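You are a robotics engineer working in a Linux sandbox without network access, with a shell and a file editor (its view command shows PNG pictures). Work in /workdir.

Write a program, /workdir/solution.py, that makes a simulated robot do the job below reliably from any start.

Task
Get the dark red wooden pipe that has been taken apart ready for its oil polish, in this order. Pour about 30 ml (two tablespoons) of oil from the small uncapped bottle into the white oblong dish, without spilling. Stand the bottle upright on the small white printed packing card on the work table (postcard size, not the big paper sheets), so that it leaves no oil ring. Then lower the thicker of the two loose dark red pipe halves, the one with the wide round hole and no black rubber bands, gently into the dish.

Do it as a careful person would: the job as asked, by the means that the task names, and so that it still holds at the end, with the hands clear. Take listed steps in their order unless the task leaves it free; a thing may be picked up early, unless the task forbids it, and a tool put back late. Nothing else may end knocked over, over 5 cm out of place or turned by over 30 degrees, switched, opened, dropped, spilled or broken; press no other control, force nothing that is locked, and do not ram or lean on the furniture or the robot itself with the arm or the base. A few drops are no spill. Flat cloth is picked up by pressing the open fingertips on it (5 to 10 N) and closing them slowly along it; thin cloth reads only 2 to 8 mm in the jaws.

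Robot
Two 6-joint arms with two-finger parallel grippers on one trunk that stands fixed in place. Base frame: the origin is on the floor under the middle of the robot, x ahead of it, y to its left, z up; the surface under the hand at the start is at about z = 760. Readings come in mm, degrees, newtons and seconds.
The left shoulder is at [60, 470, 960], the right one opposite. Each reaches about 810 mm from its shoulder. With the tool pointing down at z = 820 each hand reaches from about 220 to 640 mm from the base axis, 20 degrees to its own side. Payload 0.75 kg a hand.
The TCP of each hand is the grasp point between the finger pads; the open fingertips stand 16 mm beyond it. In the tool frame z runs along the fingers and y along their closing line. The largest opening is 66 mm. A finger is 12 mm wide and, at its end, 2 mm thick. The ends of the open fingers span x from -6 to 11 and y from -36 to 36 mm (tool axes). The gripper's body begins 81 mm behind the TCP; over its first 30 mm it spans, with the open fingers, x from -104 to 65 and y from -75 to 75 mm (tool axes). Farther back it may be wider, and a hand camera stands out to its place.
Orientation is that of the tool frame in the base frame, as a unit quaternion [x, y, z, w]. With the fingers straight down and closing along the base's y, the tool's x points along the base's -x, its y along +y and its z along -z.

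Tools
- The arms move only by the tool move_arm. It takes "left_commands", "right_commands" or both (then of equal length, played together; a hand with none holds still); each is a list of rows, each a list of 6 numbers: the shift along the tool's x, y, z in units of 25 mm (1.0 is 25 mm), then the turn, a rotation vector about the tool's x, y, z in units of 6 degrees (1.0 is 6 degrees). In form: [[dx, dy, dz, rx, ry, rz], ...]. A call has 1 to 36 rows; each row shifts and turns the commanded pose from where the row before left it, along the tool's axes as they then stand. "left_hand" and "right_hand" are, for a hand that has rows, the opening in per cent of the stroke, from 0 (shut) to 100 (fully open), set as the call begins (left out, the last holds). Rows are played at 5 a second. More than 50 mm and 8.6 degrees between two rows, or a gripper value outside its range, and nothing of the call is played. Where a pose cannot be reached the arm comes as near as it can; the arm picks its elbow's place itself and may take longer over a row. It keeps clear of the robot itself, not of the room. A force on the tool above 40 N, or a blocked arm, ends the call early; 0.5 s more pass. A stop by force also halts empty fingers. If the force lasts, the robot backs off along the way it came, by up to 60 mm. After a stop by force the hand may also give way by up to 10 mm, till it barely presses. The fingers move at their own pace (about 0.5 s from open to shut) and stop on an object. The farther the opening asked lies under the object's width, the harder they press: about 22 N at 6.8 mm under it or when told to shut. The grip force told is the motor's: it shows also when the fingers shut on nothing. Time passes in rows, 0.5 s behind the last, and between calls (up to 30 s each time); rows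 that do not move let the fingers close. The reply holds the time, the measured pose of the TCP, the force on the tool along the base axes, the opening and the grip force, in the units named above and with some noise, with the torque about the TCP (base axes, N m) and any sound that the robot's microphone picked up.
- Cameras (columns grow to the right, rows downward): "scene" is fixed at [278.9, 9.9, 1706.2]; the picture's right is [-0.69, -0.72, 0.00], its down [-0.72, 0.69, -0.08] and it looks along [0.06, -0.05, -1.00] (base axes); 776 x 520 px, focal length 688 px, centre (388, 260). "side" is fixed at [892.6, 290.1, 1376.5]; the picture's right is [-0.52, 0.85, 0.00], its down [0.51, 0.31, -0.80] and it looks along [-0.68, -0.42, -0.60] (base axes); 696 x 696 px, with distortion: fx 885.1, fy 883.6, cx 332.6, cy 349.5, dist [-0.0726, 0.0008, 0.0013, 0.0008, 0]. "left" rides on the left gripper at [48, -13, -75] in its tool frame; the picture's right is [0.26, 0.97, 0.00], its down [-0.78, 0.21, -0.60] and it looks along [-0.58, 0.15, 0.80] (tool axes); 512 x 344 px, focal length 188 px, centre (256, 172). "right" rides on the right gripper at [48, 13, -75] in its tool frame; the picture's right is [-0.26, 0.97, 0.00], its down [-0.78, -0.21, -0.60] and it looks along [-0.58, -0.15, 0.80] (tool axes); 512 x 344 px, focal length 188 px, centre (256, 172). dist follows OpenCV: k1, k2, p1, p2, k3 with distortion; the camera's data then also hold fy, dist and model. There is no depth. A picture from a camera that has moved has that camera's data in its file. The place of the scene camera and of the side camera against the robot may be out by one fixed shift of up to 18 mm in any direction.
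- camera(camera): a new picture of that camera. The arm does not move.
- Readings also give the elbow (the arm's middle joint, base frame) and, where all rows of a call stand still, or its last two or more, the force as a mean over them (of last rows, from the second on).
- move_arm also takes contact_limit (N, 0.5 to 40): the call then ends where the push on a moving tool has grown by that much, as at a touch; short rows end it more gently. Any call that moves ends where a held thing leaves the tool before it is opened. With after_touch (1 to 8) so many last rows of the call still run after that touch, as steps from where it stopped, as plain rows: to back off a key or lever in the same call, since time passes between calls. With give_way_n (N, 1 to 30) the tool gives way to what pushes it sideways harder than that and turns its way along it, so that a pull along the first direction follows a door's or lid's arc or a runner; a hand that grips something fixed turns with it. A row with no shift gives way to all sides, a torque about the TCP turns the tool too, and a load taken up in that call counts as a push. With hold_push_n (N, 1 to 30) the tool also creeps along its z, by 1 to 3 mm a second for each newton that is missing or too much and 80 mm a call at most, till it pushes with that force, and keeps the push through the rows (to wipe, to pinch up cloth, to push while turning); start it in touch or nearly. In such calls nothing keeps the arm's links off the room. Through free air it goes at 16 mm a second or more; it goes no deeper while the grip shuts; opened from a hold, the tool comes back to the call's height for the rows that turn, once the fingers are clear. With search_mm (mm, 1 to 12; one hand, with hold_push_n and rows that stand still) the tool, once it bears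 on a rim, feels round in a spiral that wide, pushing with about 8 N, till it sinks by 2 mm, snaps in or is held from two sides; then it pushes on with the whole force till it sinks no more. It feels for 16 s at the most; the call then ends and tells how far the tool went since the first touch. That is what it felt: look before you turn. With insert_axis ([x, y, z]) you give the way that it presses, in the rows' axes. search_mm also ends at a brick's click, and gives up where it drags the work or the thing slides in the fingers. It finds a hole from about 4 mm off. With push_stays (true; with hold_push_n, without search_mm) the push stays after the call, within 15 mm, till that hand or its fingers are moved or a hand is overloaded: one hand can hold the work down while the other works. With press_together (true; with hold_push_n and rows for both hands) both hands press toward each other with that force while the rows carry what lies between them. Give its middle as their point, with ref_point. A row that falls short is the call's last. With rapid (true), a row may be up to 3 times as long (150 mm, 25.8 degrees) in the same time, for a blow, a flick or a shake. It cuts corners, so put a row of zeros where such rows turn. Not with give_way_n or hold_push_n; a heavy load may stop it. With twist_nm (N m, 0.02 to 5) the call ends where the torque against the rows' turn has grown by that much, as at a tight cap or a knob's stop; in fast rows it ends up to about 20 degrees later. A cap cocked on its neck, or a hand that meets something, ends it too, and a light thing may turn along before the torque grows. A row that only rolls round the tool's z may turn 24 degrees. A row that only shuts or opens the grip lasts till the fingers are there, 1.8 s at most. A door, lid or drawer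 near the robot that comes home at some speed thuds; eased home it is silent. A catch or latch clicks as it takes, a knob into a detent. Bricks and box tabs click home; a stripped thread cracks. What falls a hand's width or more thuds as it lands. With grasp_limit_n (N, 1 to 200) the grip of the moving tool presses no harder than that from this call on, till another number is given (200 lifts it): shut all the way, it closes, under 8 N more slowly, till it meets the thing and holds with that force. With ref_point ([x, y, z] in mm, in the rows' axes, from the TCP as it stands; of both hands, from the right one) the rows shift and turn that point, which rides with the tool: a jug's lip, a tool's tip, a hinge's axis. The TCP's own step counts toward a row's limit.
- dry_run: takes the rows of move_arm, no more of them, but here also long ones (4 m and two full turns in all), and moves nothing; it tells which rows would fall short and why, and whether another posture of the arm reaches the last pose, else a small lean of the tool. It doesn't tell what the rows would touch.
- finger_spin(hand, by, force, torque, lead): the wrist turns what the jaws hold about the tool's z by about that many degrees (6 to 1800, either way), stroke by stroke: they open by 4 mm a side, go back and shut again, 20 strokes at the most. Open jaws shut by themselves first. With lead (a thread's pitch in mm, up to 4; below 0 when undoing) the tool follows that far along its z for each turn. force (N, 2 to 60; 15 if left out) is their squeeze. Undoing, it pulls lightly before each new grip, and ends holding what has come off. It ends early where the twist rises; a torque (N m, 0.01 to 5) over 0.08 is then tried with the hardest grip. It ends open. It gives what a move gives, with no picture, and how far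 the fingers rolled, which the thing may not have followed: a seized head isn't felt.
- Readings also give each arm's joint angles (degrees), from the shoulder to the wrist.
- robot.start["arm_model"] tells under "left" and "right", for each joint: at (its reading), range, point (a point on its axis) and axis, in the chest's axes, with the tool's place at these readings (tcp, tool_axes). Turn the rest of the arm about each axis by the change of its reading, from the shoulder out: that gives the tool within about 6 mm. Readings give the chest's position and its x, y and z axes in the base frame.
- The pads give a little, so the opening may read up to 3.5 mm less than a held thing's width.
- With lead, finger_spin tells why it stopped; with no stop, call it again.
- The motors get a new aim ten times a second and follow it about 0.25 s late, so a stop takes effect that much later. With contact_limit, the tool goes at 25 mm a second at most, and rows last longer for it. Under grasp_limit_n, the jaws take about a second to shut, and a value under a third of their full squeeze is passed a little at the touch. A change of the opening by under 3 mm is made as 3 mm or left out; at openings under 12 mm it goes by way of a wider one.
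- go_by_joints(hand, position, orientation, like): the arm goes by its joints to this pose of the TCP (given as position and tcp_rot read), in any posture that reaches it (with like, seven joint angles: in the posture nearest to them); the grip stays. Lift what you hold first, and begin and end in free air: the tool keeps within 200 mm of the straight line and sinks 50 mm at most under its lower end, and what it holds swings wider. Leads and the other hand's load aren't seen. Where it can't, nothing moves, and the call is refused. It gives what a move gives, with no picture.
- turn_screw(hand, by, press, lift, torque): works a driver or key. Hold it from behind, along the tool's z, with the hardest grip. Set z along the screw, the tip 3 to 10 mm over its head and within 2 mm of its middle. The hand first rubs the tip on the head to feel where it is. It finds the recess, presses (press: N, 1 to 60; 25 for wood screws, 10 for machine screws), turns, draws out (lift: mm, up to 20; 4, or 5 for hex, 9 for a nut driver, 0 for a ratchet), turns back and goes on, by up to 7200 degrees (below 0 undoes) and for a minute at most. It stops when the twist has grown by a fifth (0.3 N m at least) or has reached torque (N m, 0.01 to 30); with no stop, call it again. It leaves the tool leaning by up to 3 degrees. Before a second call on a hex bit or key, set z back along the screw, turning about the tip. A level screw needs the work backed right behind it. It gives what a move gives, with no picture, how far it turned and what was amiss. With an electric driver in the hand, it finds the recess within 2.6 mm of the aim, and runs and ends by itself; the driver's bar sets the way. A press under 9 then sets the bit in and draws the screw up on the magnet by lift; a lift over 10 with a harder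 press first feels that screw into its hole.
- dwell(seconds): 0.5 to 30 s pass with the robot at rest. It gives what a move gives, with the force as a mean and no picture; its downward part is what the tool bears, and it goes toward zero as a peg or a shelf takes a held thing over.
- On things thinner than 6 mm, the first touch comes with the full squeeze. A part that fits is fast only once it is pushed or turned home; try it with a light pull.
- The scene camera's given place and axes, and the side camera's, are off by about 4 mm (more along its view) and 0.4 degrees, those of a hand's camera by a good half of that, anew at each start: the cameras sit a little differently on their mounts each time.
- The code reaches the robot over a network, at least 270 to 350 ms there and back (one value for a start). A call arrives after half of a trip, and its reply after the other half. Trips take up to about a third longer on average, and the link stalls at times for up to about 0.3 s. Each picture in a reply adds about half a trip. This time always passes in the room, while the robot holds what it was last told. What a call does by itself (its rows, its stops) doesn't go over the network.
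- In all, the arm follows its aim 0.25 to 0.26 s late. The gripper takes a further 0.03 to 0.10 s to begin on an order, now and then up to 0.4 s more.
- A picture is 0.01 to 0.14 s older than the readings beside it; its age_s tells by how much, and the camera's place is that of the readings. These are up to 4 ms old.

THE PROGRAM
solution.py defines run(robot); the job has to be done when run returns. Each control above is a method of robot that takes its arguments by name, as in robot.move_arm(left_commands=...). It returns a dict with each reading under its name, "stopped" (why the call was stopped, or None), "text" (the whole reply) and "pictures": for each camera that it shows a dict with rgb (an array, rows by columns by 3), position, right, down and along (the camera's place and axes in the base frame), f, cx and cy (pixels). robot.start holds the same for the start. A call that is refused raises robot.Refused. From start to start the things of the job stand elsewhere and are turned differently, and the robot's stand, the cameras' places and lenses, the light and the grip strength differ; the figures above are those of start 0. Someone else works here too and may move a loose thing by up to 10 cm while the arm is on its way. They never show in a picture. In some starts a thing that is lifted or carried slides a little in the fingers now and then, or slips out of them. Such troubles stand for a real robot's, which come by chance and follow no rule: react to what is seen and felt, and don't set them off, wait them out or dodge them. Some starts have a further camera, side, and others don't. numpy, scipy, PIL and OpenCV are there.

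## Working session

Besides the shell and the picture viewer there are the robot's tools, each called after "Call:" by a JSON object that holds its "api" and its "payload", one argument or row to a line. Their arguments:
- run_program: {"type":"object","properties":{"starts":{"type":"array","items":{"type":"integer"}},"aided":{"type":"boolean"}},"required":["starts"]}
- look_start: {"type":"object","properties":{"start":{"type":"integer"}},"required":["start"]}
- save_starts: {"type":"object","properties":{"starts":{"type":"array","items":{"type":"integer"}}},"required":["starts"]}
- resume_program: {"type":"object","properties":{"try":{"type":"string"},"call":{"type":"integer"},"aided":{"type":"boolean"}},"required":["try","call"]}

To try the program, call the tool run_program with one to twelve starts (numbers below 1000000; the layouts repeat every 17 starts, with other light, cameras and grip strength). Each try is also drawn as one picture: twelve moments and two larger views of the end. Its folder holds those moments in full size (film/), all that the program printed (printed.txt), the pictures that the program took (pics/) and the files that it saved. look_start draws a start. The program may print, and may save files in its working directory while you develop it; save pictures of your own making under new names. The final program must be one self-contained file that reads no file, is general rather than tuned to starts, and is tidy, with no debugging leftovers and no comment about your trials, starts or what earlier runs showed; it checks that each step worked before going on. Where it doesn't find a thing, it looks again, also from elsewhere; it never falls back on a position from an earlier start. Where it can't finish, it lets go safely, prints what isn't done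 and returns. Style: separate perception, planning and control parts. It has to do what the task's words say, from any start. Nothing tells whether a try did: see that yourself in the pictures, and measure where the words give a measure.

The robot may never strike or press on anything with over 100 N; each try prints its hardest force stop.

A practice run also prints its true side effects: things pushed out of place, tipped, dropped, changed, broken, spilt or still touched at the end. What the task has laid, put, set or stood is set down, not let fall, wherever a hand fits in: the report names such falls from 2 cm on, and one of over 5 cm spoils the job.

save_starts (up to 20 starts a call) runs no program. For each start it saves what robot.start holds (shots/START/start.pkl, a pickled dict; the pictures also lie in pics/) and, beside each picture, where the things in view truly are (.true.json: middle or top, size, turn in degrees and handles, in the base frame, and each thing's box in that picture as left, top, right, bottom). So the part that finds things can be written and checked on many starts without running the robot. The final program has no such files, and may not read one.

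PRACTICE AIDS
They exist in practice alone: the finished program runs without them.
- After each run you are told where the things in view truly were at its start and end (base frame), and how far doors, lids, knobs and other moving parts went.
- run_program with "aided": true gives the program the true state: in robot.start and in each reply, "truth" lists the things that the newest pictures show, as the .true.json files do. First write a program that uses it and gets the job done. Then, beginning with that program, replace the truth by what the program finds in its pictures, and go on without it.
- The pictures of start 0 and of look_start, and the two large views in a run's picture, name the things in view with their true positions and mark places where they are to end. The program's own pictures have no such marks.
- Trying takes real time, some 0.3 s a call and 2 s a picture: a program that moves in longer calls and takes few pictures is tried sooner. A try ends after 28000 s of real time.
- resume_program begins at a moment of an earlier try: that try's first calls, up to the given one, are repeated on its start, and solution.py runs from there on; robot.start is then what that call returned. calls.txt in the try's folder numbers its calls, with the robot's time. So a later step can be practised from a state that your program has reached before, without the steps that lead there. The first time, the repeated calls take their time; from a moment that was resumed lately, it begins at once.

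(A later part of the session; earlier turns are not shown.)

```bash
cd /workdir && sed -n 1,520p src/d_control.py
```

```text
# ======================================================================================
# Control
# ======================================================================================

WIDTHS = {"bottle": (39.0, 50.0), "bowl": (20.0, 38.0)}      # what the jaws may read on each thing
BRISK, CAREFUL, SLOW = 32.0, 14.0, 4.0     # mm a row
SLIDE_LIMITS = {"bottle": 15.0, "bowl": 9.0}
STEADY_STREAM = 10.0                       # ml to keep above the lip while pouring
AFTERFLOW = 0.4                            # the share of these that runs out while the bottle is righted
ATTEMPTS = 8


class Arms:
    """Plays paths as rows, and makes up for the joints' errors, sag and friction."""

    def __init__(self, robot, world):
        self.robot, self.world, self.chains = robot, world, world.chains
        self.command, self.aim, self.lead = {}, {}, {}
        for hand in HANDS:
            self._restart(hand, np.zeros(6))

    def _restart(self, hand, lead):
        self.aim[hand], self.lead[hand] = self.chains[hand].read(self.world.reading), lead
        self.command[hand] = self.aim[hand] + lead

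    @staticmethod
    def _friction(q, way):
        """How far each joint rests behind its command, after moving this way; most when the shoulder lifts."""
        forward = np.array([0, 0.6, 0.4, 0, 0, 0]) * DEG
        back = np.array([0, 0.9 * DEG + 0.019 * q[1], 0.3 * DEG, 0, 0, 0])
        return np.where(way > 0, forward, -back)

    def _rows(self, hand, commands, pace):
        chain, rows, q = self.chains[hand], [], self.command[hand]
        for goal in commands:
            span = chain.pose(q).to(chain.pose(goal))
            turning = max(np.linalg.norm(span[3:]), np.abs(goal - q).max()) / DEG
            count = int(max(np.linalg.norm(span[:3]), 5 * turning) / pace) + 1
            poses = [chain.pose(between) for between in np.linspace(q, goal, count + 1)]
            for before, after in zip(poses, poses[1:]):
                step = before.inverse() @ after
                rows.append([*map(float, step.p / 25), *map(float, rotvec(step.R) / (6 * DEG))])
            q = goal
        return rows

    def _call(self, hand, rows, **options):
        """Plays the rows, and tells whether the arm could take them all."""
        reply = self.world.reading = self.robot.move_arm(**{hand + "_commands": rows}, **options)
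        short = "out of reach" in reply["text"]
        if reply["stopped"] or short:
            self._restart(hand, np.zeros(6) if reply["stopped"] else self.lead[hand])
        load = self.world.load(hand)
        if load and not self.holds(hand, load):
            self.world.forget(load)
            raise Setback(f"the {load} slipped out of the fingers")
        if reply["stopped"]:
            raise Setback(f"the {hand} arm was stopped: {reply['stopped']}")
        return not short

    def _play(self, hand, aims, pace):
        commands = []
        for aim in aims:
            way = aim - self.aim[hand]
            self.lead[hand] = np.where(np.abs(way) > 0.2 * DEG, self._friction(aim, way), self.lead[hand])
            commands.append(aim + self.lead[hand])
            self.aim[hand] = aim
        rows = self._rows(hand, commands, pace) + [[0.0] * 6]
        self.world.stir(hand, 0.2 if len(rows) > 6 else 0.7)
        self.command[hand] = commands[-1]
        return all(self._call(hand, rows[first:first + 36]) for first in range(0, len(rows), 36))

    def follow(self, hand, way, pace):
        """Goes through these true joint angles; where the arm falls short, it goes on from there."""
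        for _ in range(4):
            if self._play(hand, [q - self.world.joint_errors(hand) for q in way], pace):
                return
            way = way[np.linalg.norm(way - self.world.joints(hand), axis=1).argmin():]
        raise Setback(f"the {hand} arm cannot follow its path")

    def nudge(self, hand, tool, pace=CAREFUL):
        """Moves the command on by what the tool lacks of this nearby pose."""
        step = self.chains[hand].step(self.world.joints(hand), self.world.tool(hand).to(tool), 30.0)
        self._play(hand, [self.aim[hand] + step], pace)

    def roll(self, hand, hinge, angle):
        """Turns the tool this far about the hinge by its last joint alone, which keeps the arm from jerking."""
        axis = self.chains[hand].links(self.world.joints(hand))[2][Chain.WRIST_ROLL]
        self._play(hand, [self.aim[hand] + [0, 0, 0, 0, 0, angle / (hinge @ axis)]], CAREFUL)

    def settle(self, hand, tool, within):
        for _ in range(5):
            error = self.world.tool(hand).to(tool)
            if np.linalg.norm(error[:3]) < within and np.linalg.norm(error[3:]) < within * DEG:
                return
            self.nudge(hand, tool)

    def grip(self, hand, opening):
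        self._call(hand, [[0.0] * 6] * 5, **{hand + "_hand": 100 * opening / FULL_OPENING})

    def holds(self, hand, name):
        return WIDTHS[name][0] < self.world.opening(hand) < WIDTHS[name][1]

    def wait(self, seconds):
        self.world.reading = self.robot.dwell(seconds=float(seconds))


class Job:
    """The steps of the job, each with its checks."""

    def __init__(self, robot):
        self.robot = robot
        self.world = World(robot.start, {hand: Chain(robot.start, hand) for hand in HANDS})
        self.planner = Planner(self.world)
        self.arms = Arms(robot, self.world)
        self.pictures = {camera: Picture(camera, robot.start["pictures"][camera]) for camera in HANDS + ("scene",)}
        self.floor = None
        self.dish_yaw = None
        self.taken_from = {}
        self.doubted = {}          # of each thing, the place at which it was last missed
        self.load_in_sight = False
        self.source = None         # where the oil lands, in the dish's frame
        self.oil = 0.0
        self.tipped = False
        self.pouring_tilt = FIRST_TILT
        self.undone = ["pour the oil", "stand the bottle on the card", "lower the pipe bowl into the dish"]

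    # ---- moving

    def pace(self, hand):
        return CAREFUL if self.world.load(hand) else BRISK

    def go(self, hand, tool):
        self.arms.follow(hand, self.planner.route(hand, self.planner.reach(hand, tool)), self.pace(hand))

    def glide(self, hand, tool):
        way = self.planner.line(hand, tool)
        if way is None:
            raise Setback(f"the {hand} arm cannot go straight on")
        self.arms.follow(hand, way, CAREFUL)

    def back_off(self, hand):
        """Draws a low, empty hand straight away from whatever is between its fingers."""
        tool = self.world.tool(hand)
        if tool.p[2] < self.world.table + 140:
            for goal in (backed_off(tool, STANDOFF), backed_off(tool, STANDOFF / 2), tool.shifted(STANDOFF * UP)):
                if self.planner.line(hand, goal):
                    return self.glide(hand, goal)

    def rest(self, hand):
        goal = self.planner.rest(hand)
        if np.linalg.norm(self.world.tool(hand).p - goal.p) > 50:
            if not self.world.load(hand):
                self.back_off(hand)
            self.go(hand, goal)

    # ---- looking

    def picture(self, camera):
        self.pictures[camera] = Picture(camera, self.robot.camera(camera=camera)["pictures"][camera])
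        return self.pictures[camera]

    def look(self, camera):
        """Takes a picture, and gives the verdicts on the camera's own load and on the things that stand about."""
        picture, load = self.picture(camera), camera in HANDS and self.world.load(camera)
        verdicts = {load: self.world.follow(picture, load)} if load else {}
        return {**verdicts, **self.world.observe(picture, list(self.world.floors))}

    def witness(self, hand, name):
        """The verdict of the free hand, which goes to look at the thing if need be, and comes back."""
        if self.look(hand)[name]:
            return True
        before, view = self.world.tool(hand), self.planner.witness(hand, name, self.pictures[hand])
        if view is None:
            return None
        self.go(hand, view)
        verdict = self.look(hand)[name]
        self.go(hand, before)
        return verdict

    def confirm(self, name, hand):
        """Checks that the thing a hand has come to is still in its place, and has it sought anew if that is in doubt.

        The scene camera judges best. Where a doubt has come to nothing before, any camera may
        clear the thing, and it may also stay hidden.
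        """
        place = self.world.pose(name).p
        wary = np.linalg.norm(place - self.doubted.get(name, 0)) > 5
        verdicts = {self.look("scene")[name]}
        if not (wary and False in verdicts):
            verdicts.add(self.look(hand)[name])
            if True not in verdicts:
                verdicts.add(self.witness(OTHER[hand], name))
        if True not in verdicts and (wary or False in verdicts):
            self.doubted[name] = place
            self.world.forget(name)
            raise Setback(f"the {name} is not seen where it was")

    def viewpoints(self):
        """Pictures to search: from above, then with the arms out of the way, then from the free hands."""
        yield self.picture("scene")
        for hand in sorted(HANDS, key=lambda hand: bool(self.world.load(hand))):
            if np.linalg.norm(self.world.tool(hand).p - self.planner.rest(hand).p) > 50:
                self.rest(hand)
                yield self.picture("scene")
        for hand in HANDS:
            if not self.world.load(hand):
                for tool in self.planner.search_views(hand):
                    self.go(hand, tool)
                    yield self.picture(hand)
                self.rest(hand)

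    def locate(self, name):
        """Finds a thing whose place is unknown or has changed."""
        self.world.forget(name)
        if not any(self.world.discover(picture, name, self.dish_yaw) for picture in self.viewpoints()):
            raise Failure(f"the {name} is nowhere to be seen standing on the table")
        if name == "dish":
            self.dish_yaw = bearing(self.world.pose(name).R[:, 0])

    def refresh(self):
        """Checks all things from above, and finds those that are missing or were moved."""
        picture = self.picture("scene")
        verdicts = self.world.observe(picture, list(self.world.floors))
        for name in SHAPES:
            if name not in self.world.held and verdicts.get(name, False) is False:
                self.locate(name)

    def survey(self):
        """Finds the things, and learns each arm's errors from views of them."""
        for hand in HANDS:
            self.rest(hand)
        self.refresh()
        for hand in HANDS:
            near = min(HULLS, key=lambda name: np.linalg.norm(self.world.pose(name).p - self.world.chains[hand].shoulder))
            target, good = np.mean([self.world.pose(name).p for name in ("dish", "card", near, near)], 0), 0
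            for tool in self.planner.views(hand, target):
                self.go(hand, tool)
                good += sum(map(bool, self.look(hand).values())) >= 2
                if good == 2:
                    break
            self.rest(hand)
            if not good:
                raise Setback(f"the {hand} hand's camera does not show the things where they should be")
        self.refresh()
        self.floor = DishFloor(self.world, self.pictures["scene"])
        self.floor.note_dry(self.pictures["scene"])

    # ---- taking and setting down

    def pick(self, name, grip):
        world, hand = self.world, grip.hand
        self.rest(OTHER[hand])
        if abs(world.opening(hand) - FULL_OPENING) > 3:
            self.arms.grip(hand, FULL_OPENING)
        self.go(hand, backed_off(world.pose(name) @ grip.tool, STANDOFF))
        for distance in (STANDOFF / 2, 12, None):
            self.confirm(name, hand)
            if distance:
                self.glide(hand, backed_off(world.pose(name) @ grip.tool, distance))
            if distance == STANDOFF / 2 and grip.opening < FULL_OPENING:
                self.arms.grip(hand, grip.opening)
        self.arms.settle(hand, world.pose(name) @ grip.tool, 2.0)
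        self.taken_from[name] = world.pose(name)
        self.arms.grip(hand, 0)
        if not self.arms.holds(hand, name):
            self.arms.grip(hand, grip.opening)
            world.forget(name)
            raise Setback(f"the fingers did not close on the {name}")
        world.take(name, hand, world.tool(hand))
        self.load_in_sight = self.look(hand)[name]
        lifted = world.tool(hand).shifted(CARRY_HEIGHT * UP)
        self.glide(hand, lifted)
        self.arms.settle(hand, lifted, 6.0)
        self.check_hold(name)

    def sits_well(self, name):
        """Whether a held thing still lies in the fingers much as it was taken."""
        before, self.load_in_sight = self.load_in_sight, self.look(self.world.held[name][0])[name]
        return self.world.slid(name) < SLIDE_LIMITS[name] and (self.load_in_sight or not before)

    def put_back(self, name):
        """Sets a held thing down where it was taken; a bottle that may be oily goes on the card."""
        on_card = name == "bottle" and self.tipped and self.world.knows("card")
        place = self.planner.bottle_place() if on_card else self.taken_from[name]
        self.go(self.world.held[name][0], self.planner.holding(name, place, CARRY_HEIGHT))
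        self.set_down(name, place)

    def check_hold(self, name):
        if not self.sits_well(name):
            self.put_back(name)
            raise Setback(f"the {name} slid in the fingers")

    def set_down(self, name, place):
        """Lowers the held thing in short steps till it bears on what is under it, and lets go."""
        world, hand = self.world, self.world.held[name][0]
        self.look(hand)
        self.arms.nudge(hand, self.planner.holding(name, place, 18))
        in_sight = self.look(hand)[name]
        stalls = 0
        while True:
            height = world.pose(name).p[2] - place.p[2]
            if stalls >= (2 if height < 5 else 5):
                break
            if height < -15:
                raise Setback(f"the {name} finds nothing to stand on")
            self.arms.nudge(hand, self.planner.holding(name, place, height - np.clip(height - 7, 2.5, 8)), SLOW)
            stalls = stalls + 1 if height - (world.pose(name).p[2] - place.p[2]) < 0.8 else 0
        if in_sight and height > 12:
            self.glide(hand, self.planner.holding(name, place, CARRY_HEIGHT))
            raise Setback(f"something is in the way of the {name}")
        world.release(name, place.p[2] - world.table)
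        self.arms.grip(hand, FULL_OPENING if name == "bottle" else BOWL_OPENING)
        self.rest(hand)

    # ---- the steps

    def take_bottle(self, floor=None):
        if "bottle" not in self.world.held:
            self.refresh()
            self.pick("bottle", self.planner.bottle_grip(floor))
        return self.world.held["bottle"][0]

    def gauge(self, cameras):
        """The least and the most oil that the dish may hold; a Setback if the dish is gone."""
        pictures = [self.picture(camera) for camera in cameras]
        verdicts = (self.world.observe(picture, ["dish"], learn=False)["dish"] for picture in pictures)
        if next((verdict for verdict in verdicts if verdict is not None), True) is False:
            self.world.forget("dish")
            raise Setback("the dish is no longer where it was")
        return self.floor.oil(pictures, self.source)

    def dose(self, hand, pour, cameras):
        """Tilts on step by step so that the stream never dies down, as a trickle may creep along the bottle."""
        puddle, _ = self.gauge(cameras)
        if not self.tipped:
            for camera in cameras:
                self.floor.note_dry(self.pictures[camera])
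            self.tipped, puddle = True, 0.0
        stream, before, poured, pending = Stream(self.world, puddle), self.oil, 0.0, 0.0
        while self.oil < OIL_WANTED - 1:
            wanted = min(STEADY_STREAM, OIL_WANTED + 3 - before - poured)
            step = np.clip((wanted - pending) / OIL_PER_TILT, 0, 2 * DEG)
            self.pouring_tilt += step
            if self.pouring_tilt > LAST_TILT:
                raise Failure(f"the bottle gave only about {self.oil:.0f} ml")
            if poured < 0.5:
                self.arms.nudge(hand, self.planner.pouring(pour, self.pouring_tilt))
            else:
                self.arms.roll(hand, unit(np.cross(UP, self.world.pose("bottle").R[:, 2])), step)
            stream.update(*self.gauge(cameras))
            poured, pending = stream.amounts()
            self.oil = before + poured + AFTERFLOW * pending

    def tilt_through(self, hand, pour, tilts, pace):
        self.arms.follow(hand, [self.planner.reach(hand, self.planner.pouring(pour, tilt)) for tilt in tilts], pace)

    def pour_oil(self):
        world, planner, hand = self.world, self.planner, self.take_bottle(self.floor)
        plan = planner.pour(self.floor, self.pictures, self.source if self.tipped else None)
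        if plan is None:
            self.put_back("bottle")
            raise Setback(f"the {hand} hand cannot pour into the dish")
        (pour, view), watcher = plan, OTHER[hand]
        self.source, cameras = pour.spot, ["scene"]
        if view is not None:
            self.go(watcher, view)
            cameras.append(watcher)
            self.look(watcher)
        self.gauge(cameras)
        self.go(hand, planner.pouring(pour, 0))
        self.check_hold("bottle")
        self.confirm("dish", hand)
        self.pouring_tilt = max(FIRST_TILT, self.pouring_tilt - 5 * DEG)
        try:
            self.tilt_through(hand, pour, np.linspace(0, FIRST_TILT, 6)[1:], CAREFUL)
            self.look(hand)
            self.arms.settle(hand, planner.pouring(pour, FIRST_TILT), 4.0)
            self.dose(hand, pour, cameras)
        finally:
            if "bottle" in world.held:
                self.tilt_through(hand, pour._replace(height=pour.height + 10), np.linspace(FIRST_TILT, 0, 4), 2 * CAREFUL)
                self.arms.wait(2)
                self.look(hand)
                self.rest(watcher)
                self.go(hand, planner.holding("bottle", planner.bottle_place(), CARRY_HEIGHT))
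        _, most = self.gauge(["scene"])
        if most < 0.73 * OIL_WANTED:
            self.oil = most
            raise Setback("there is too little oil in the dish")
        print(f"The dish holds about {self.oil:.0f} ml of oil.")

    def bottle_on_card(self):
        return self.world.within("bottle", "card", np.subtract(CARD_HALF, BOTTLE_RADIUS))

    def stand_bottle(self):
        world, hand = self.world, self.take_bottle()
        self.go(hand, self.planner.holding("bottle", self.planner.bottle_place(), CARRY_HEIGHT))
        self.confirm("card", hand)
        self.set_down("bottle", self.planner.bottle_place())
        self.refresh()
        if not self.bottle_on_card():
            raise Setback("the bottle does not stand wholly on the card")

    def lower_bowl(self):
        world = self.world
        if "bowl" not in world.held:
            self.refresh()
            self.pick("bowl", self.planner.bowl_grip(self.floor))
        hand = world.held["bowl"][0]
        choice = self.planner.bowl_place(Grip(hand, world.in_hand("bowl").inverse(), BOWL_OPENING), self.floor)
        if choice is None:
            raise Failure("there is no room for the pipe bowl in the dish")
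        self.go(hand, self.planner.holding("bowl", world.pose("dish") @ choice[1], CARRY_HEIGHT))
        self.confirm("dish", hand)
        self.set_down("bowl", world.pose("dish") @ choice[1])
        self.refresh()
        if not world.within("bowl", "dish", DISH_FLOOR_HALF):
            raise Setback("the pipe bowl is not in the dish")

    def attempt(self, step):
        for remaining in reversed(range(ATTEMPTS)):
            try:
                return step()
            except Setback as setback:
                if not remaining:
                    raise
                print(f"Trying again, as {setback}.")
                self.recover()

    def recover(self):
        """Clears the empty hands away and brings the picture of the table up to date."""
        for hand in HANDS:
            if not self.world.load(hand):
                if self.world.opening(hand) < BOWL_OPENING - 5:
                    self.arms.grip(hand, BOWL_OPENING)
                self.rest(hand)
        self.refresh()

    def do(self):
        self.attempt(self.survey)
        for step in (self.pour_oil, self.stand_bottle, self.lower_bowl):
            self.attempt(step)
            self.undone.pop(0)
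        if not self.bottle_on_card():
            self.undone.append("stand the bottle on the card again")
            self.attempt(self.stand_bottle)

    def leave_safely(self):
        """Puts back what a hand still holds, and clears the hands away."""
        for name in list(self.world.held):
            self.put_back(name)
        for hand in HANDS:
            self.rest(hand)


def run(robot):
    job = Job(robot)
    try:
        job.do()
        print("The job is done.")
    except (Failure, robot.Refused) as failure:
        print(f"Stopped, as {failure}. Not done: {'; '.join(job.undone)}.")
        try:
            job.leave_safely()
        except (Failure, robot.Refused) as trouble:
            print(f"The hands could not be cleared away, as {trouble}.")
```

```bash
cd /workdir && cat src/a_base.py && cat src/c_planning.py
```

```text
"""Oil a wooden pipe: pour 30 ml into the dish, stand the bottle on the card, lay the pipe bowl in the dish.

The file has three parts. Perception fits the known shapes of the things to the pictures, and with
them the errors of the arms' joint readings. Planning picks grips, spots and paths that keep clear
of everything. Control moves the arms, and checks each step before it goes on.
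Lengths are in mm, angles in radians, places in the robot's base frame.
"""
import copy
import itertools
from collections import namedtuple
from functools import lru_cache

import cv2
import numpy as np
from scipy import ndimage
from scipy.spatial import cKDTree
from scipy.spatial.transform import Rotation

DEG = np.pi / 180
UP = np.array([0.0, 0.0, 1.0])
HANDS = ("left", "right")
OTHER = dict(zip(HANDS, HANDS[::-1]))

OIL_WANTED = 30.0          # ml
OIL_PER_TILT = 4.8 / DEG   # ml that rise above the lip of the nearly level bottle as it tilts on
PUDDLE_DEPTH = 2.5         # the depth to which the oil spreads on a flat floor
TABLE_Z = 760.0
FULL_OPENING = 66.0

DISH_HALF = (112.0, 55.0)
DISH_RIM_HALF = (110.2, 52.4)
DISH_FLOOR_HALF = (100.0, 43.0)
DISH_FLOOR_Z, DISH_RIM_Z, DISH_CONTENTS_Z = 4.0, 16.0, 28.0
CARD_HALF, CARD_Z = (63.5, 38.0), 1.8
BOTTLE_RADIUS, BOTTLE_HEIGHT, SHOULDER_Z = 23.0, 123.0, 90.0
WALL_RADIUS, OIL_RADIUS, OIL_BOTTOM_Z = 22.3, 20.8, 3.0
RING_RADIUS, RING_THICKNESS, RING_Z = 11.6, 3.2, 108.0
BOWL_HALF = (22.2, 12.7)   # a wedge, tall at its -x end, where the hole is
BOWL_TALL, BOWL_LOW = 34.7, 22.6
BOWL_PINS = (-14.0, 20.0)  # how far its brass pins reach to either side
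HOLE_X, HOLE_RADIUS = -7.6, 7.3


class Failure(Exception):
    """A step that cannot be done."""


class Setback(Failure):
    """A step that did not work, and may be tried again."""


def unit(v):
    v = np.asarray(v, float)
    return v / np.maximum(np.linalg.norm(v, axis=-1, keepdims=True), 1e-12)


def turn(rotvec):
    return cv2.Rodrigues(np.asarray(rotvec, float))[0]


def yawed(angle):
    return turn(UP * angle)


def rotvec(matrix):
    return Rotation.from_matrix(matrix).as_rotvec()


def bearing(v):
    return np.arctan2(v[1], v[0])


class Pose(namedtuple("Pose", "p R")):
    """A place and an orientation; the columns of R are the frame's axes."""

    def apply(self, points):
        return np.asarray(points, float) @ self.R.T + self.p

    def inverse(self):
        return Pose(-self.R.T @ self.p, self.R.T)

    def __matmul__(self, other):
        return Pose(self.apply(other.p), self.R @ other.R)

    def shifted(self, by):
        return Pose(self.p + by, self.R)

    def to(self, goal):
        """The shift and the rotation vector that lead to the goal."""
        return np.concatenate([goal.p - self.p, rotvec(goal.R @ self.R.T)])


def small_move(six):
    return Pose(np.asarray(six[:3], float), turn(six[3:]))


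def read_pose(reading, hand):
    return Pose(np.array(reading[hand + "_position"], float),
                Rotation.from_quat(reading[hand + "_tcp_rot"]).as_matrix())


def slab(*sections):
    """The corners of a convex body, from its cross-sections (z, least x, most x, least y, most y)."""
    return np.array([[x, y, z] for z, x0, x1, y0, y1 in sections for x in (x0, x1) for y in (y0, y1)], float)


def block(xs, ys, zs):
    return slab((zs[0], *xs, *ys), (zs[1], *xs, *ys))


PLATFORM = block((-300, 187), (-700, 700), (780, 852))
PALM = [block((-30, 28), (-75, 75), (-135, -81)), block((-125, -30), (-26, 26), (-155, -92)),
        block((28, 65), (-25, 25), (-97, -73)), block((-35, 35), (-35, 35), (-220, -135))]


def fingers(opening):
    y = opening / 2
    tip, middle, root = (17, -7, 10, y, y + 4), (-35, -20, 20, y, y + 22), (-81, -32, 32, y, y + 34)
    return [body * [1, side, 1] for body in (slab(tip, middle), slab(middle, root)) for side in (-1, 1)]


class Chain:
    """The kinematics of one arm: waist, shoulder, elbow, forearm roll, wrist pitch and wrist roll."""

    ELBOW, FOREARM_ROLL, WRIST_PITCH, WRIST_ROLL = 2, 3, 4, 5
    TIGHTEST_FOLD = 163 * DEG      # of the elbow, with the hand still clear of the upper arm
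    LEVER = np.array([1.0, 1.0, 1.0, 120.0, 120.0, 120.0])

    def __init__(self, start, hand):
        model = start["arm_model"][hand]
        chest = Pose(np.array(start["chest position"], float), np.array(start["chest axes"], float).T)
        limits = np.radians(model["range"])
        self.hand = hand
        self.moving = np.flatnonzero(limits[:, 1] > limits[:, 0])
        self.limits = limits[self.moving] + [5 * DEG, -5 * DEG]
        self.limits[self.ELBOW, 1] = self.TIGHTEST_FOLD
        self.zero = np.radians(model["at"])[self.moving]
        self.points = chest.apply(np.array(model["point"])[self.moving])
        self.axes = unit(np.array(model["axis"])[self.moving] @ chest.R.T)
        self.tool = Pose(chest.apply(model["tcp"]),
                         Rotation.from_matrix(chest.R @ np.array(model["tool_axes"]).T).as_matrix())
        self.shoulder = self.points[1]

    def read(self, reading):
        return np.radians(reading[self.hand + "_joint angles"])[self.moving]

    def links(self, q):
        """The tool's pose, and a point and the direction of each joint's axis."""
        pose, points, axes = Pose(np.zeros(3), np.eye(3)), [], []
        for point, axis, angle in zip(self.points, self.axes, q - self.zero):
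            points.append(pose.apply(point))
            axes.append(pose.R @ axis)
            step = turn(axis * angle)
            pose = pose @ Pose(point - step @ point, step)
        return pose @ self.tool, np.array(points), np.array(axes)

    def pose(self, q):
        return self.links(q)[0]

    def limbs(self, q):
        """The upper arm and the forearm as convex bodies."""
        _, points, axes = self.links(q)
        frames = [(points[1], points[2], 55), (points[2], points[4], 40)]
        return [Pose(a, np.column_stack([axes[2], np.cross(unit(b - a), axes[2]), unit(b - a)])).apply(
            block((-half, half), (-half, half), (-25, np.linalg.norm(b - a) + 25))) for a, b, half in frames]

    def step(self, q, error, roll_damping):
        """The change of the joints that makes good a small error of the tool's pose."""
        pose, points, axes = self.links(q)
        slopes = np.vstack([np.cross(axes, pose.p - points).T, axes.T]) * self.LEVER[:, None]
        damping = np.full(6, 4.0)
        damping[self.FOREARM_ROLL] = roll_damping
        return np.linalg.solve(slopes.T @ slopes + np.diag(damping ** 2), slopes.T @ (error * self.LEVER))

    def solve(self, goal, q=None):
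        """The joints (near q) that reach the goal, without rolling the forearm if that will do; None if out of reach."""
        if q is None:
            swing = bearing(goal.apply(-100 * UP) - self.shoulder) - bearing(self.points[4] - self.shoulder)
            q = np.array([self.zero[0] + swing * np.sign(self.axes[0, 2]), 25 * DEG, 100 * DEG, 0, 0, 0])
        for roll_damping in (1e6, 4.0):
            for _ in range(20):
                error = self.pose(q).to(goal)
                step = self.step(q, error, roll_damping)
                if np.abs(step).max() < 2e-4:
                    break
                q = np.clip(q + step * min(1, 0.7 / np.abs(step).max()), *self.limits.T)
            if np.linalg.norm(error[:3]) < 0.6 and np.linalg.norm(error[3:]) < 1.5 * DEG:
                return q
        return None


# ======================================================================================
# Planning
# ======================================================================================

Grip = namedtuple("Grip", "hand tool opening")          # the tool's pose in the thing's frame
Pour = namedtuple("Pour", "spot side pitch height")     # the spot is in the dish's frame

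BOTTLE_GRIP_Z, BOWL_GRIP = 52.0, np.array([-11.5, 0.0, 24.0])
BOWL_OPENING = 47.0
FINGER_MIDDLE = np.array([2.5, 0.0, 0.0])
STANDOFF = 100.0           # how far before a grip the straight approach begins
CARRY_HEIGHT = 50.0        # of a load's underside over the table
POUR_FOOT_HEIGHT = 60.0    # of the bottle's foot over the table, while it is over the dish
FIRST_TILT, LAST_TILT = 70 * DEG, 100 * DEG
POUR_TILTS = (85 * DEG, LAST_TILT, FIRST_TILT, 40 * DEG, 0)    # the tilts to keep room for, the usual one first


@lru_cache(maxsize=None)
def gripper_points(opening):
    """Points strewn over the gripper, in the tool's frame."""
    points = []
    for corners in fingers(opening) + PALM:
        counts = [int(np.linalg.norm(corners[k] - corners[0]) / 22) + 2 for k in (4, 2, 1)]
        grid = np.stack(np.meshgrid(*[np.linspace(0, 1, count) for count in counts])).reshape(3, -1)
        points.append(np.column_stack([ndimage.map_coordinates(corners[:, k].reshape(2, 2, 2), grid, order=1)
                                       for k in range(3)]))
    return np.vstack(points)


def block_distance(points, corners):
    """From each point to an upright block."""
    low, high = corners.min(0), corners.max(0)
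    beyond = np.maximum(low - points, points - high)
    return np.linalg.norm(np.maximum(beyond, 0), axis=1) + np.minimum(beyond.max(1), 0)


def pointing(heading, pitch, roll):
    """The tool's orientation, with its fingers pitched down from the level heading."""
    return yawed(heading) @ turn([0, np.pi / 2 + pitch, 0]) @ yawed(roll)


def cost_of(option):
    return option[0]


def stretch(q):
    """By how many degrees the elbow is straighter than is good: a stretched arm feels its own friction as a push."""
    return max(0, 50 - q[Chain.ELBOW] / DEG)


def backed_off(tool, distance):
    return tool.shifted(distance * (0.2 * UP - tool.R[:, 2]))


class Planner:
    """Chooses poses and paths, as true joint angles, for the world as it is known."""

    SOLIDS = {"dish": DISH_BLOCK,
              "bowl": block((-BOWL_HALF[0], BOWL_HALF[0]), BOWL_PINS, (0, BOWL_TALL))}

    def __init__(self, world):
        self.world = world
        self.chains = world.chains

    def arm_points(self, hand, q, opening=None):
        """Points on the arm, and how far the arm reaches round each."""
        tool, joints, _ = self.chains[hand].links(q)
        gripper = tool.apply(gripper_points(round(opening or self.world.opening(hand))))
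        limbs = np.vstack([np.linspace(joints[2], joints[4], 8), np.linspace(joints[1], joints[2], 8)[3:]])
        return np.vstack([gripper, limbs]), np.concatenate([np.zeros(len(gripper)), np.full(len(limbs), 50.0)])

    def clearance(self, hand, q, ignore=(), opening=None):
        """The least gap between the arm with its load and everything else; "load" and things may be ignored."""
        world, load = self.world, self.world.load(hand)
        points, radii = self.arm_points(hand, q, opening)
        if load and "load" not in ignore:
            carried = (self.chains[hand].pose(q) @ world.in_hand(load)).apply(HULLS[load])
            points, radii = np.vstack([points, carried]), np.concatenate([radii, np.zeros(len(carried))])
        gaps = [points[:, 2] - world.table, block_distance(points, PLATFORM)]
        for name in set(world.floors) - set(ignore) - {"card"}:
            local = world.pose(name).inverse().apply(points)
            if name == "bottle":
                local[:, 0], local[:, 1] = np.hypot(local[:, 0], local[:, 1]), 0
            gaps.append(block_distance(local, self.SOLIDS.get(name, BOTTLE_CORNERS)))
        if "arm" not in ignore:
            gaps.append(self.arm_gaps(points, OTHER[hand], world.joints(OTHER[hand])))
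        return (np.min(gaps, 0) - radii).min()

    def arm_gaps(self, points, hand, q):
        others, radii = self.arm_points(hand, q)
        distances, nearest = cKDTree(others).query(points)
        return distances - radii[nearest] - 15

    def in_plane(self, hand, rider, target, pitch, roll):
        """The tool's pose in the arm's own upright plane that brings a point of the tool's frame to the target."""
        offset = pointing(0, pitch, roll) @ rider
        reach = target - self.chains[hand].shoulder
        heading = bearing(reach) - np.arcsin(np.clip(offset[1] / np.hypot(*reach[:2]), -1, 1))
        return Pose(target - yawed(heading) @ offset, pointing(heading, pitch, roll))

    def route(self, hand, goal):
        """Joint angles to pass through on the way to the goal, over things if they are in the way."""
        chain, start = self.chains[hand], self.world.joints(hand)
        needed = min(20, self.clearance(hand, start) - 3, self.clearance(hand, goal) - 3)
        ends = [[[]] + [[raised] for raised in (chain.solve(chain.pose(q).shifted(h * UP), q) for h in (40, 100, 170))
                        if raised is not None] for q in (start, goal)]
        for i, j in sorted(np.ndindex(*map(len, ends)), key=sum):
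            way = [start] + ends[0][i] + ends[1][j] + [goal]
            if all(self.clearance(hand, q) >= needed for a, b in zip(way, way[1:])
                   for q in np.linspace(a, b, int(np.abs(b - a).max() / (4 * DEG)) + 2)[1:]):
                return way[1:]
        raise Setback(f"there is no free way for the {hand} arm")

    def line(self, hand, tool):
        """Joint angles that lead the tool straight to this pose; None if the arm cannot go all the way."""
        now, way = self.world.tool(hand), [self.world.joints(hand)]
        span = now.to(tool)
        for share in np.linspace(0, 1, int(np.linalg.norm(span[:3]) / 25) + 2)[1:]:
            way.append(self.chains[hand].solve(Pose(now.p + share * span[:3], turn(share * span[3:]) @ now.R), way[-1]))
            if way[-1] is None:
                return None
        return way[1:]

    def reach(self, hand, tool):
        q = self.chains[hand].solve(tool)
        if q is None:
            raise Setback(f"the {hand} arm cannot reach far enough")
        return q

    def gap_at(self, hand, tools, **options):
        """The least clearance at these poses of the tool; far below zero if one is out of reach."""
        least = np.inf
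        for tool in tools:
            q = self.chains[hand].solve(tool)
            if q is None:
                return -1e3
            least = min(least, self.clearance(hand, q, **options))
        return least

    def rest(self, hand):
        """The tool's pose out of the way of the work and of the scene camera."""
        place = np.array([340.0, 0.85 * self.chains[hand].shoulder[1], self.world.table + 300])
        if self.world.load(hand) == "bottle":
            return self.bottle_at(place + [60, 0, -190])
        return self.in_plane(hand, np.zeros(3), place, 90 * DEG, 0)

    def view(self, hand, target, distance, pitch, roll):
        """The tool's pose that shows the target to the hand's camera, clear of the fingers."""
        return self.in_plane(hand, self.world.mounts[hand].apply(distance * unit([0, -0.42, 1])), target, pitch, roll)

    def views(self, hand, target):
        """Some different views of the target, with a wide berth round the arm."""
        for pitch, roll in ((85, 30), (60, -30), (70, 0), (50, 25)):
            for distance in (310, 370, 430):
                tool = self.view(hand, target, distance, pitch * DEG, roll * DEG)
                if self.gap_at(hand, [tool]) > 55:
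                    yield tool
                    break

    def search_views(self, hand):
        """Views from high up that together cover the work area."""
        side = np.sign(self.chains[hand].shoulder[1])
        for (x, y), pitch in itertools.product(((420, 60), (370, 220), (480, -110)), (80, 62)):
            tool = self.view(hand, np.array([x, side * y, self.world.table]), 380, pitch * DEG, 0)
            if self.gap_at(hand, [tool]) > 90:
                yield tool

    def nearest_hands(self, place):
        return sorted(HANDS, key=lambda hand: np.linalg.norm(place - self.chains[hand].shoulder))

    def approach_gap(self, name, grip):
        tool = self.world.pose(name) @ grip.tool
        return self.gap_at(grip.hand, [backed_off(tool, d) for d in (0, STANDOFF / 2, STANDOFF)],
                           ignore=(name, "arm"), opening=grip.opening)

    def bottle_grips(self):
        """For each hand a grip round the bottle's middle, as level as its surroundings allow, with its cost."""
        bottle = self.world.pose("bottle")
        for rank, hand in enumerate(self.nearest_hands(bottle.p)):
            options = []
            for pitch, swing in itertools.product((30, 36, 44, 52, 60), (0, -12, 12, -24, 24, -36, 36)):
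                tool = bottle.inverse() @ self.in_plane(hand, -3 * UP, bottle.p + BOTTLE_GRIP_Z * UP, pitch * DEG, 0)
                grip = Grip(hand, Pose(np.zeros(3), yawed(swing * DEG)) @ tool, FULL_OPENING)
                cost = pitch + 0.3 * abs(swing) + 30 * rank
                if all(cost < other for other, _ in options):
                    gap = self.approach_gap("bottle", grip)
                    options += [(cost + 2 * max(0, 20 - gap), grip)] if gap > 4 else []
            yield from sorted(options, key=cost_of)[:1]

    def bottle_grip(self, floor=None):
        """The best grip with which the bottle can be brought to the card, and be poured on the floor if one is given."""
        for _, grip in sorted(self.bottle_grips(), key=cost_of):
            ahead = Planner(copy.deepcopy(self.world))
            ahead.world.take("bottle", grip.hand, self.world.pose("bottle") @ grip.tool)
            reaches_card = self.chains[grip.hand].solve(ahead.holding("bottle", ahead.bottle_place(), 0)) is not None
            if reaches_card and (floor is None or any(ahead.pours(floor))):
                return grip
        raise Failure("neither hand can take the bottle to where it must go")

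    def bottle_at(self, target, rider=0.0, tilt=0.0, side=0, pitch=None):
        """The tool's pose that brings a point on the held bottle's axis to the target, tilted by the wrist's roll."""
        bottle = self.world.in_hand("bottle")
        axis = bottle.R[:, 2]
        level = np.arcsin(-axis[2])
        pitch = level if pitch is None else level + (pitch - level) * min(1, tilt / FIRST_TILT)
        swing = np.arccos(np.clip((np.cos(tilt) + np.sin(pitch) * axis[2]) / (np.cos(level) * np.cos(pitch)), -1, 1))
        return self.in_plane(self.world.held["bottle"][0], bottle.apply(rider * UP), target, pitch,
                             side * swing - bearing(-axis))

    def holding(self, name, place, height):
        """The tool's pose with the held thing this high over the place."""
        return place.shifted(height * UP) @ self.world.in_hand(name).inverse()

    def bottle_place(self):
        """The held bottle's pose on the middle of the card."""
        return self.bottle_at(self.world.pose("card").p + CARD_Z * UP) @ self.world.in_hand("bottle")

    def pouring(self, pour, tilt):
        """The tool's pose with the bottle's mouth over the spot, and its foot clear of the dish."""
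        foot_below_mouth = BOTTLE_HEIGHT * np.cos(tilt) + BOTTLE_RADIUS * np.sin(tilt)
        mouth = self.world.pose("dish").apply(pour.spot)
        mouth[2] = self.world.table + max(pour.height, POUR_FOOT_HEIGHT + foot_below_mouth)
        return self.bottle_at(mouth, BOTTLE_HEIGHT, tilt, pour.side, pour.pitch)

    def spots(self, floor, hand):
        """Places to pour on: bare floor well inside the dish, then one nearer to its middle."""
        inside = (DISH_FLOOR_HALF - np.abs(floor.cells[..., :2])).min(-1)
        merit = np.minimum(floor.room + 10, inside) - 0.04 * np.linalg.norm(
            self.world.pose("dish").apply(floor.cells) - self.chains[hand].shoulder, axis=-1)
        ranked = floor.cells.reshape(-1, 3)[np.argsort(-merit.ravel())[:1500]]
        nearer = ranked[(np.abs(ranked[:, 0]) < abs(ranked[0, 0]) - 40) & (floor.lookup(floor.room, ranked) > 14)]
        return [ranked[0], *nearer[:1]]

    def pours(self, floor, spot=None):
        """Ways to pour, on the given spot or on any good one, each as low as it can be, with their costs."""
        hand = self.world.held["bottle"][0]
        places = self.spots(floor, hand) if spot is None else [spot]
        for (rank, place), side, pitch in itertools.product(enumerate(places), (-1, 1), (28, 18, 8)):
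            for height in range(88, 135, 9):
                pour = Pour(place, side, pitch * DEG, height)
                if self.gap_at(hand, (self.pouring(pour, tilt) for tilt in POUR_TILTS), ignore=("arm",)) > 14:
                    q = self.reach(hand, self.pouring(pour, POUR_TILTS[0]))
                    yield height + 20 * rank + 2 * max(0, 10 - abs(q[Chain.WRIST_PITCH]) / DEG) + 2 * stretch(q), pour
                    break

    def pour(self, floor, pictures, spot=None):
        """The pour that the cameras see best, with the view for the free hand; None if there is none."""
        options = []
        for cost, pour in sorted(self.pours(floor, spot), key=cost_of)[:5]:
            share, view = self.watch(OTHER[self.world.held["bottle"][0]], floor, pour, pictures)
            options.append((cost - 60 * share, (pour, view)))
        return min(options, key=cost_of)[1] if options else None

    def side_views(self, hand, name, postures):
        """Views of a thing (distance, tool, joints) that keep clear of the other arm in each of these postures."""
        for distance, pitch, roll in itertools.product((250, 320, 390), (28, 40, 55, 70), (-45, 0, 45)):
            tool = self.view(hand, self.world.pose(name).p, distance, pitch * DEG, roll * DEG)
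            q = self.chains[hand].solve(tool)
            if q is not None and self.clearance(hand, q, ignore=("arm",)) > 45:
                points = self.arm_points(hand, q)[0]
                if all(self.arm_gaps(points, OTHER[hand], posture).min() > 45 for posture in postures):
                    yield distance, tool, q

    def watch(self, hand, floor, pour, pictures):
        """How much of the floor round the spot can be seen during a pour, and the free hand's view that helps most."""
        world, pourer, scene = self.world, OTHER[hand], pictures["scene"]
        postures = [self.reach(pourer, self.pouring(pour, tilt)) for tilt in POUR_TILTS]
        screens = world.bodies(pourer, postures[0])
        weights = (floor.room > 0) / (1 + (np.linalg.norm(floor.cells - pour.spot, axis=-1) / 40) ** 2)
        covered = floor.in_view(scene, world.eye(scene), screens)
        options = [(np.average(covered, weights=weights), None)]
        for distance, tool, q in self.side_views(hand, "dish", postures + [world.joints(pourer)]):
            own = floor.in_view(pictures[hand], tool @ world.mounts[hand],
                                screens + [tool.apply(finger) for finger in fingers(FULL_OPENING)])
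            left = covered & floor.in_view(scene, world.eye(scene), world.bodies(hand, q))
            options.append((np.average((own | left) + 0.3 * own * 250 / distance, weights=weights), tool))
        return max(options, key=lambda option: option[0])

    def witness(self, hand, name, lens):
        """A view for the free hand, steep if it can be, that shows most of a thing that the other arm is over."""
        world, options = self.world, []
        pose, posture = world.pose(name), world.joints(OTHER[hand])
        outline = pose.apply(np.vstack([edge.points for edge in SHAPES[name](500 * UP)]))
        for distance, tool, _ in self.side_views(hand, name, [posture]):
            eye = tool @ world.mounts[hand]
            screens = world.bodies(OTHER[hand], posture) + [tool.apply(f) for f in fingers(world.opening(hand))]
            seen = lens.sample(lens.shadow(eye, screens), lens.project(eye, outline)) < 0.5
            options.append((seen.mean() + 2 * min(unit(eye.p - pose.p)[2], 0.7) - distance / 1000, tool))
        return max(options, key=lambda option: option[0])[1] if options else None

    def bowl_places(self, floor):
        """Poses for the bowl in the dish's frame with room for the fingers, the roomiest first."""
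        outline = np.vstack([self.SOLIDS["bowl"][:4] * scale for scale in (1, 0.5, (0, 1, 0), (1, 0, 0))]
                            + [BOWL_GRIP + [x, side * (BOWL_OPENING / 2 + 3), 0] for x in (-12, 12) for side in (-1, 1)])
        spots, places = floor.cells[floor.room > 12], []
        for yaw in np.arange(24) * 15 * DEG:
            room = floor.lookup(floor.room, spots[:, None] + outline @ yawed(yaw).T).min(1)
            ease = room + 0.02 * floor.lookup(floor.room, spots)
            places += [(room[i], Pose(spots[i], yawed(yaw))) for i in np.argsort(-ease)[:1] if room[i] > 0]
        return sorted(places, key=lambda place: -place[0])

    def bowl_place(self, grip, floor):
        """The best pose in the dish's frame for a bowl held like this, with its merit; None if there is none."""
        dish, best = self.world.pose("dish"), None
        for room, place in self.bowl_places(floor):
            if best and room < best[0]:
                break
            tool = dish @ place @ grip.tool
            gap = self.gap_at(grip.hand, [tool.shifted(1.3 * CARRY_HEIGHT * UP), backed_off(tool, STANDOFF / 2), tool.shifted(20 * UP)],
                              ignore=("dish", "bowl", "load", "arm"), opening=grip.opening)
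            if gap > 8:
                merit = room - max(0, 25 - gap) - 0.5 * stretch(self.reach(grip.hand, tool.shifted(1.3 * CARRY_HEIGHT * UP)))
                best = (merit, place) if best is None or merit > best[0] else best
        return best

    def bowl_grip(self, floor):
        """A grip across the bowl's tall end, leaning as little as the reach to the dish allows."""
        for hand in self.nearest_hands(self.world.pose("bowl").p):
            options = []
            for lean, flip in itertools.product((0, -12, 12, -24, 24), (0, np.pi)):
                tool = Pose(BOWL_GRIP, pointing(0, (90 + lean) * DEG, flip)) @ Pose(-FINGER_MIDDLE, np.eye(3))
                grip = Grip(hand, tool, BOWL_OPENING)
                gap = self.approach_gap("bowl", grip)
                place = self.bowl_place(grip, floor) if gap > -8 else None
                if place:
                    wrist = self.reach(hand, self.world.pose("bowl") @ grip.tool)[Chain.WRIST_ROLL]
                    options.append((place[0] + min(gap, 5) - 0.2 * abs(lean) - abs(wrist), grip))
            if options:
                return max(options, key=lambda option: option[0])[1]
        raise Failure("there is no way to take the pipe bowl to the dish")
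```

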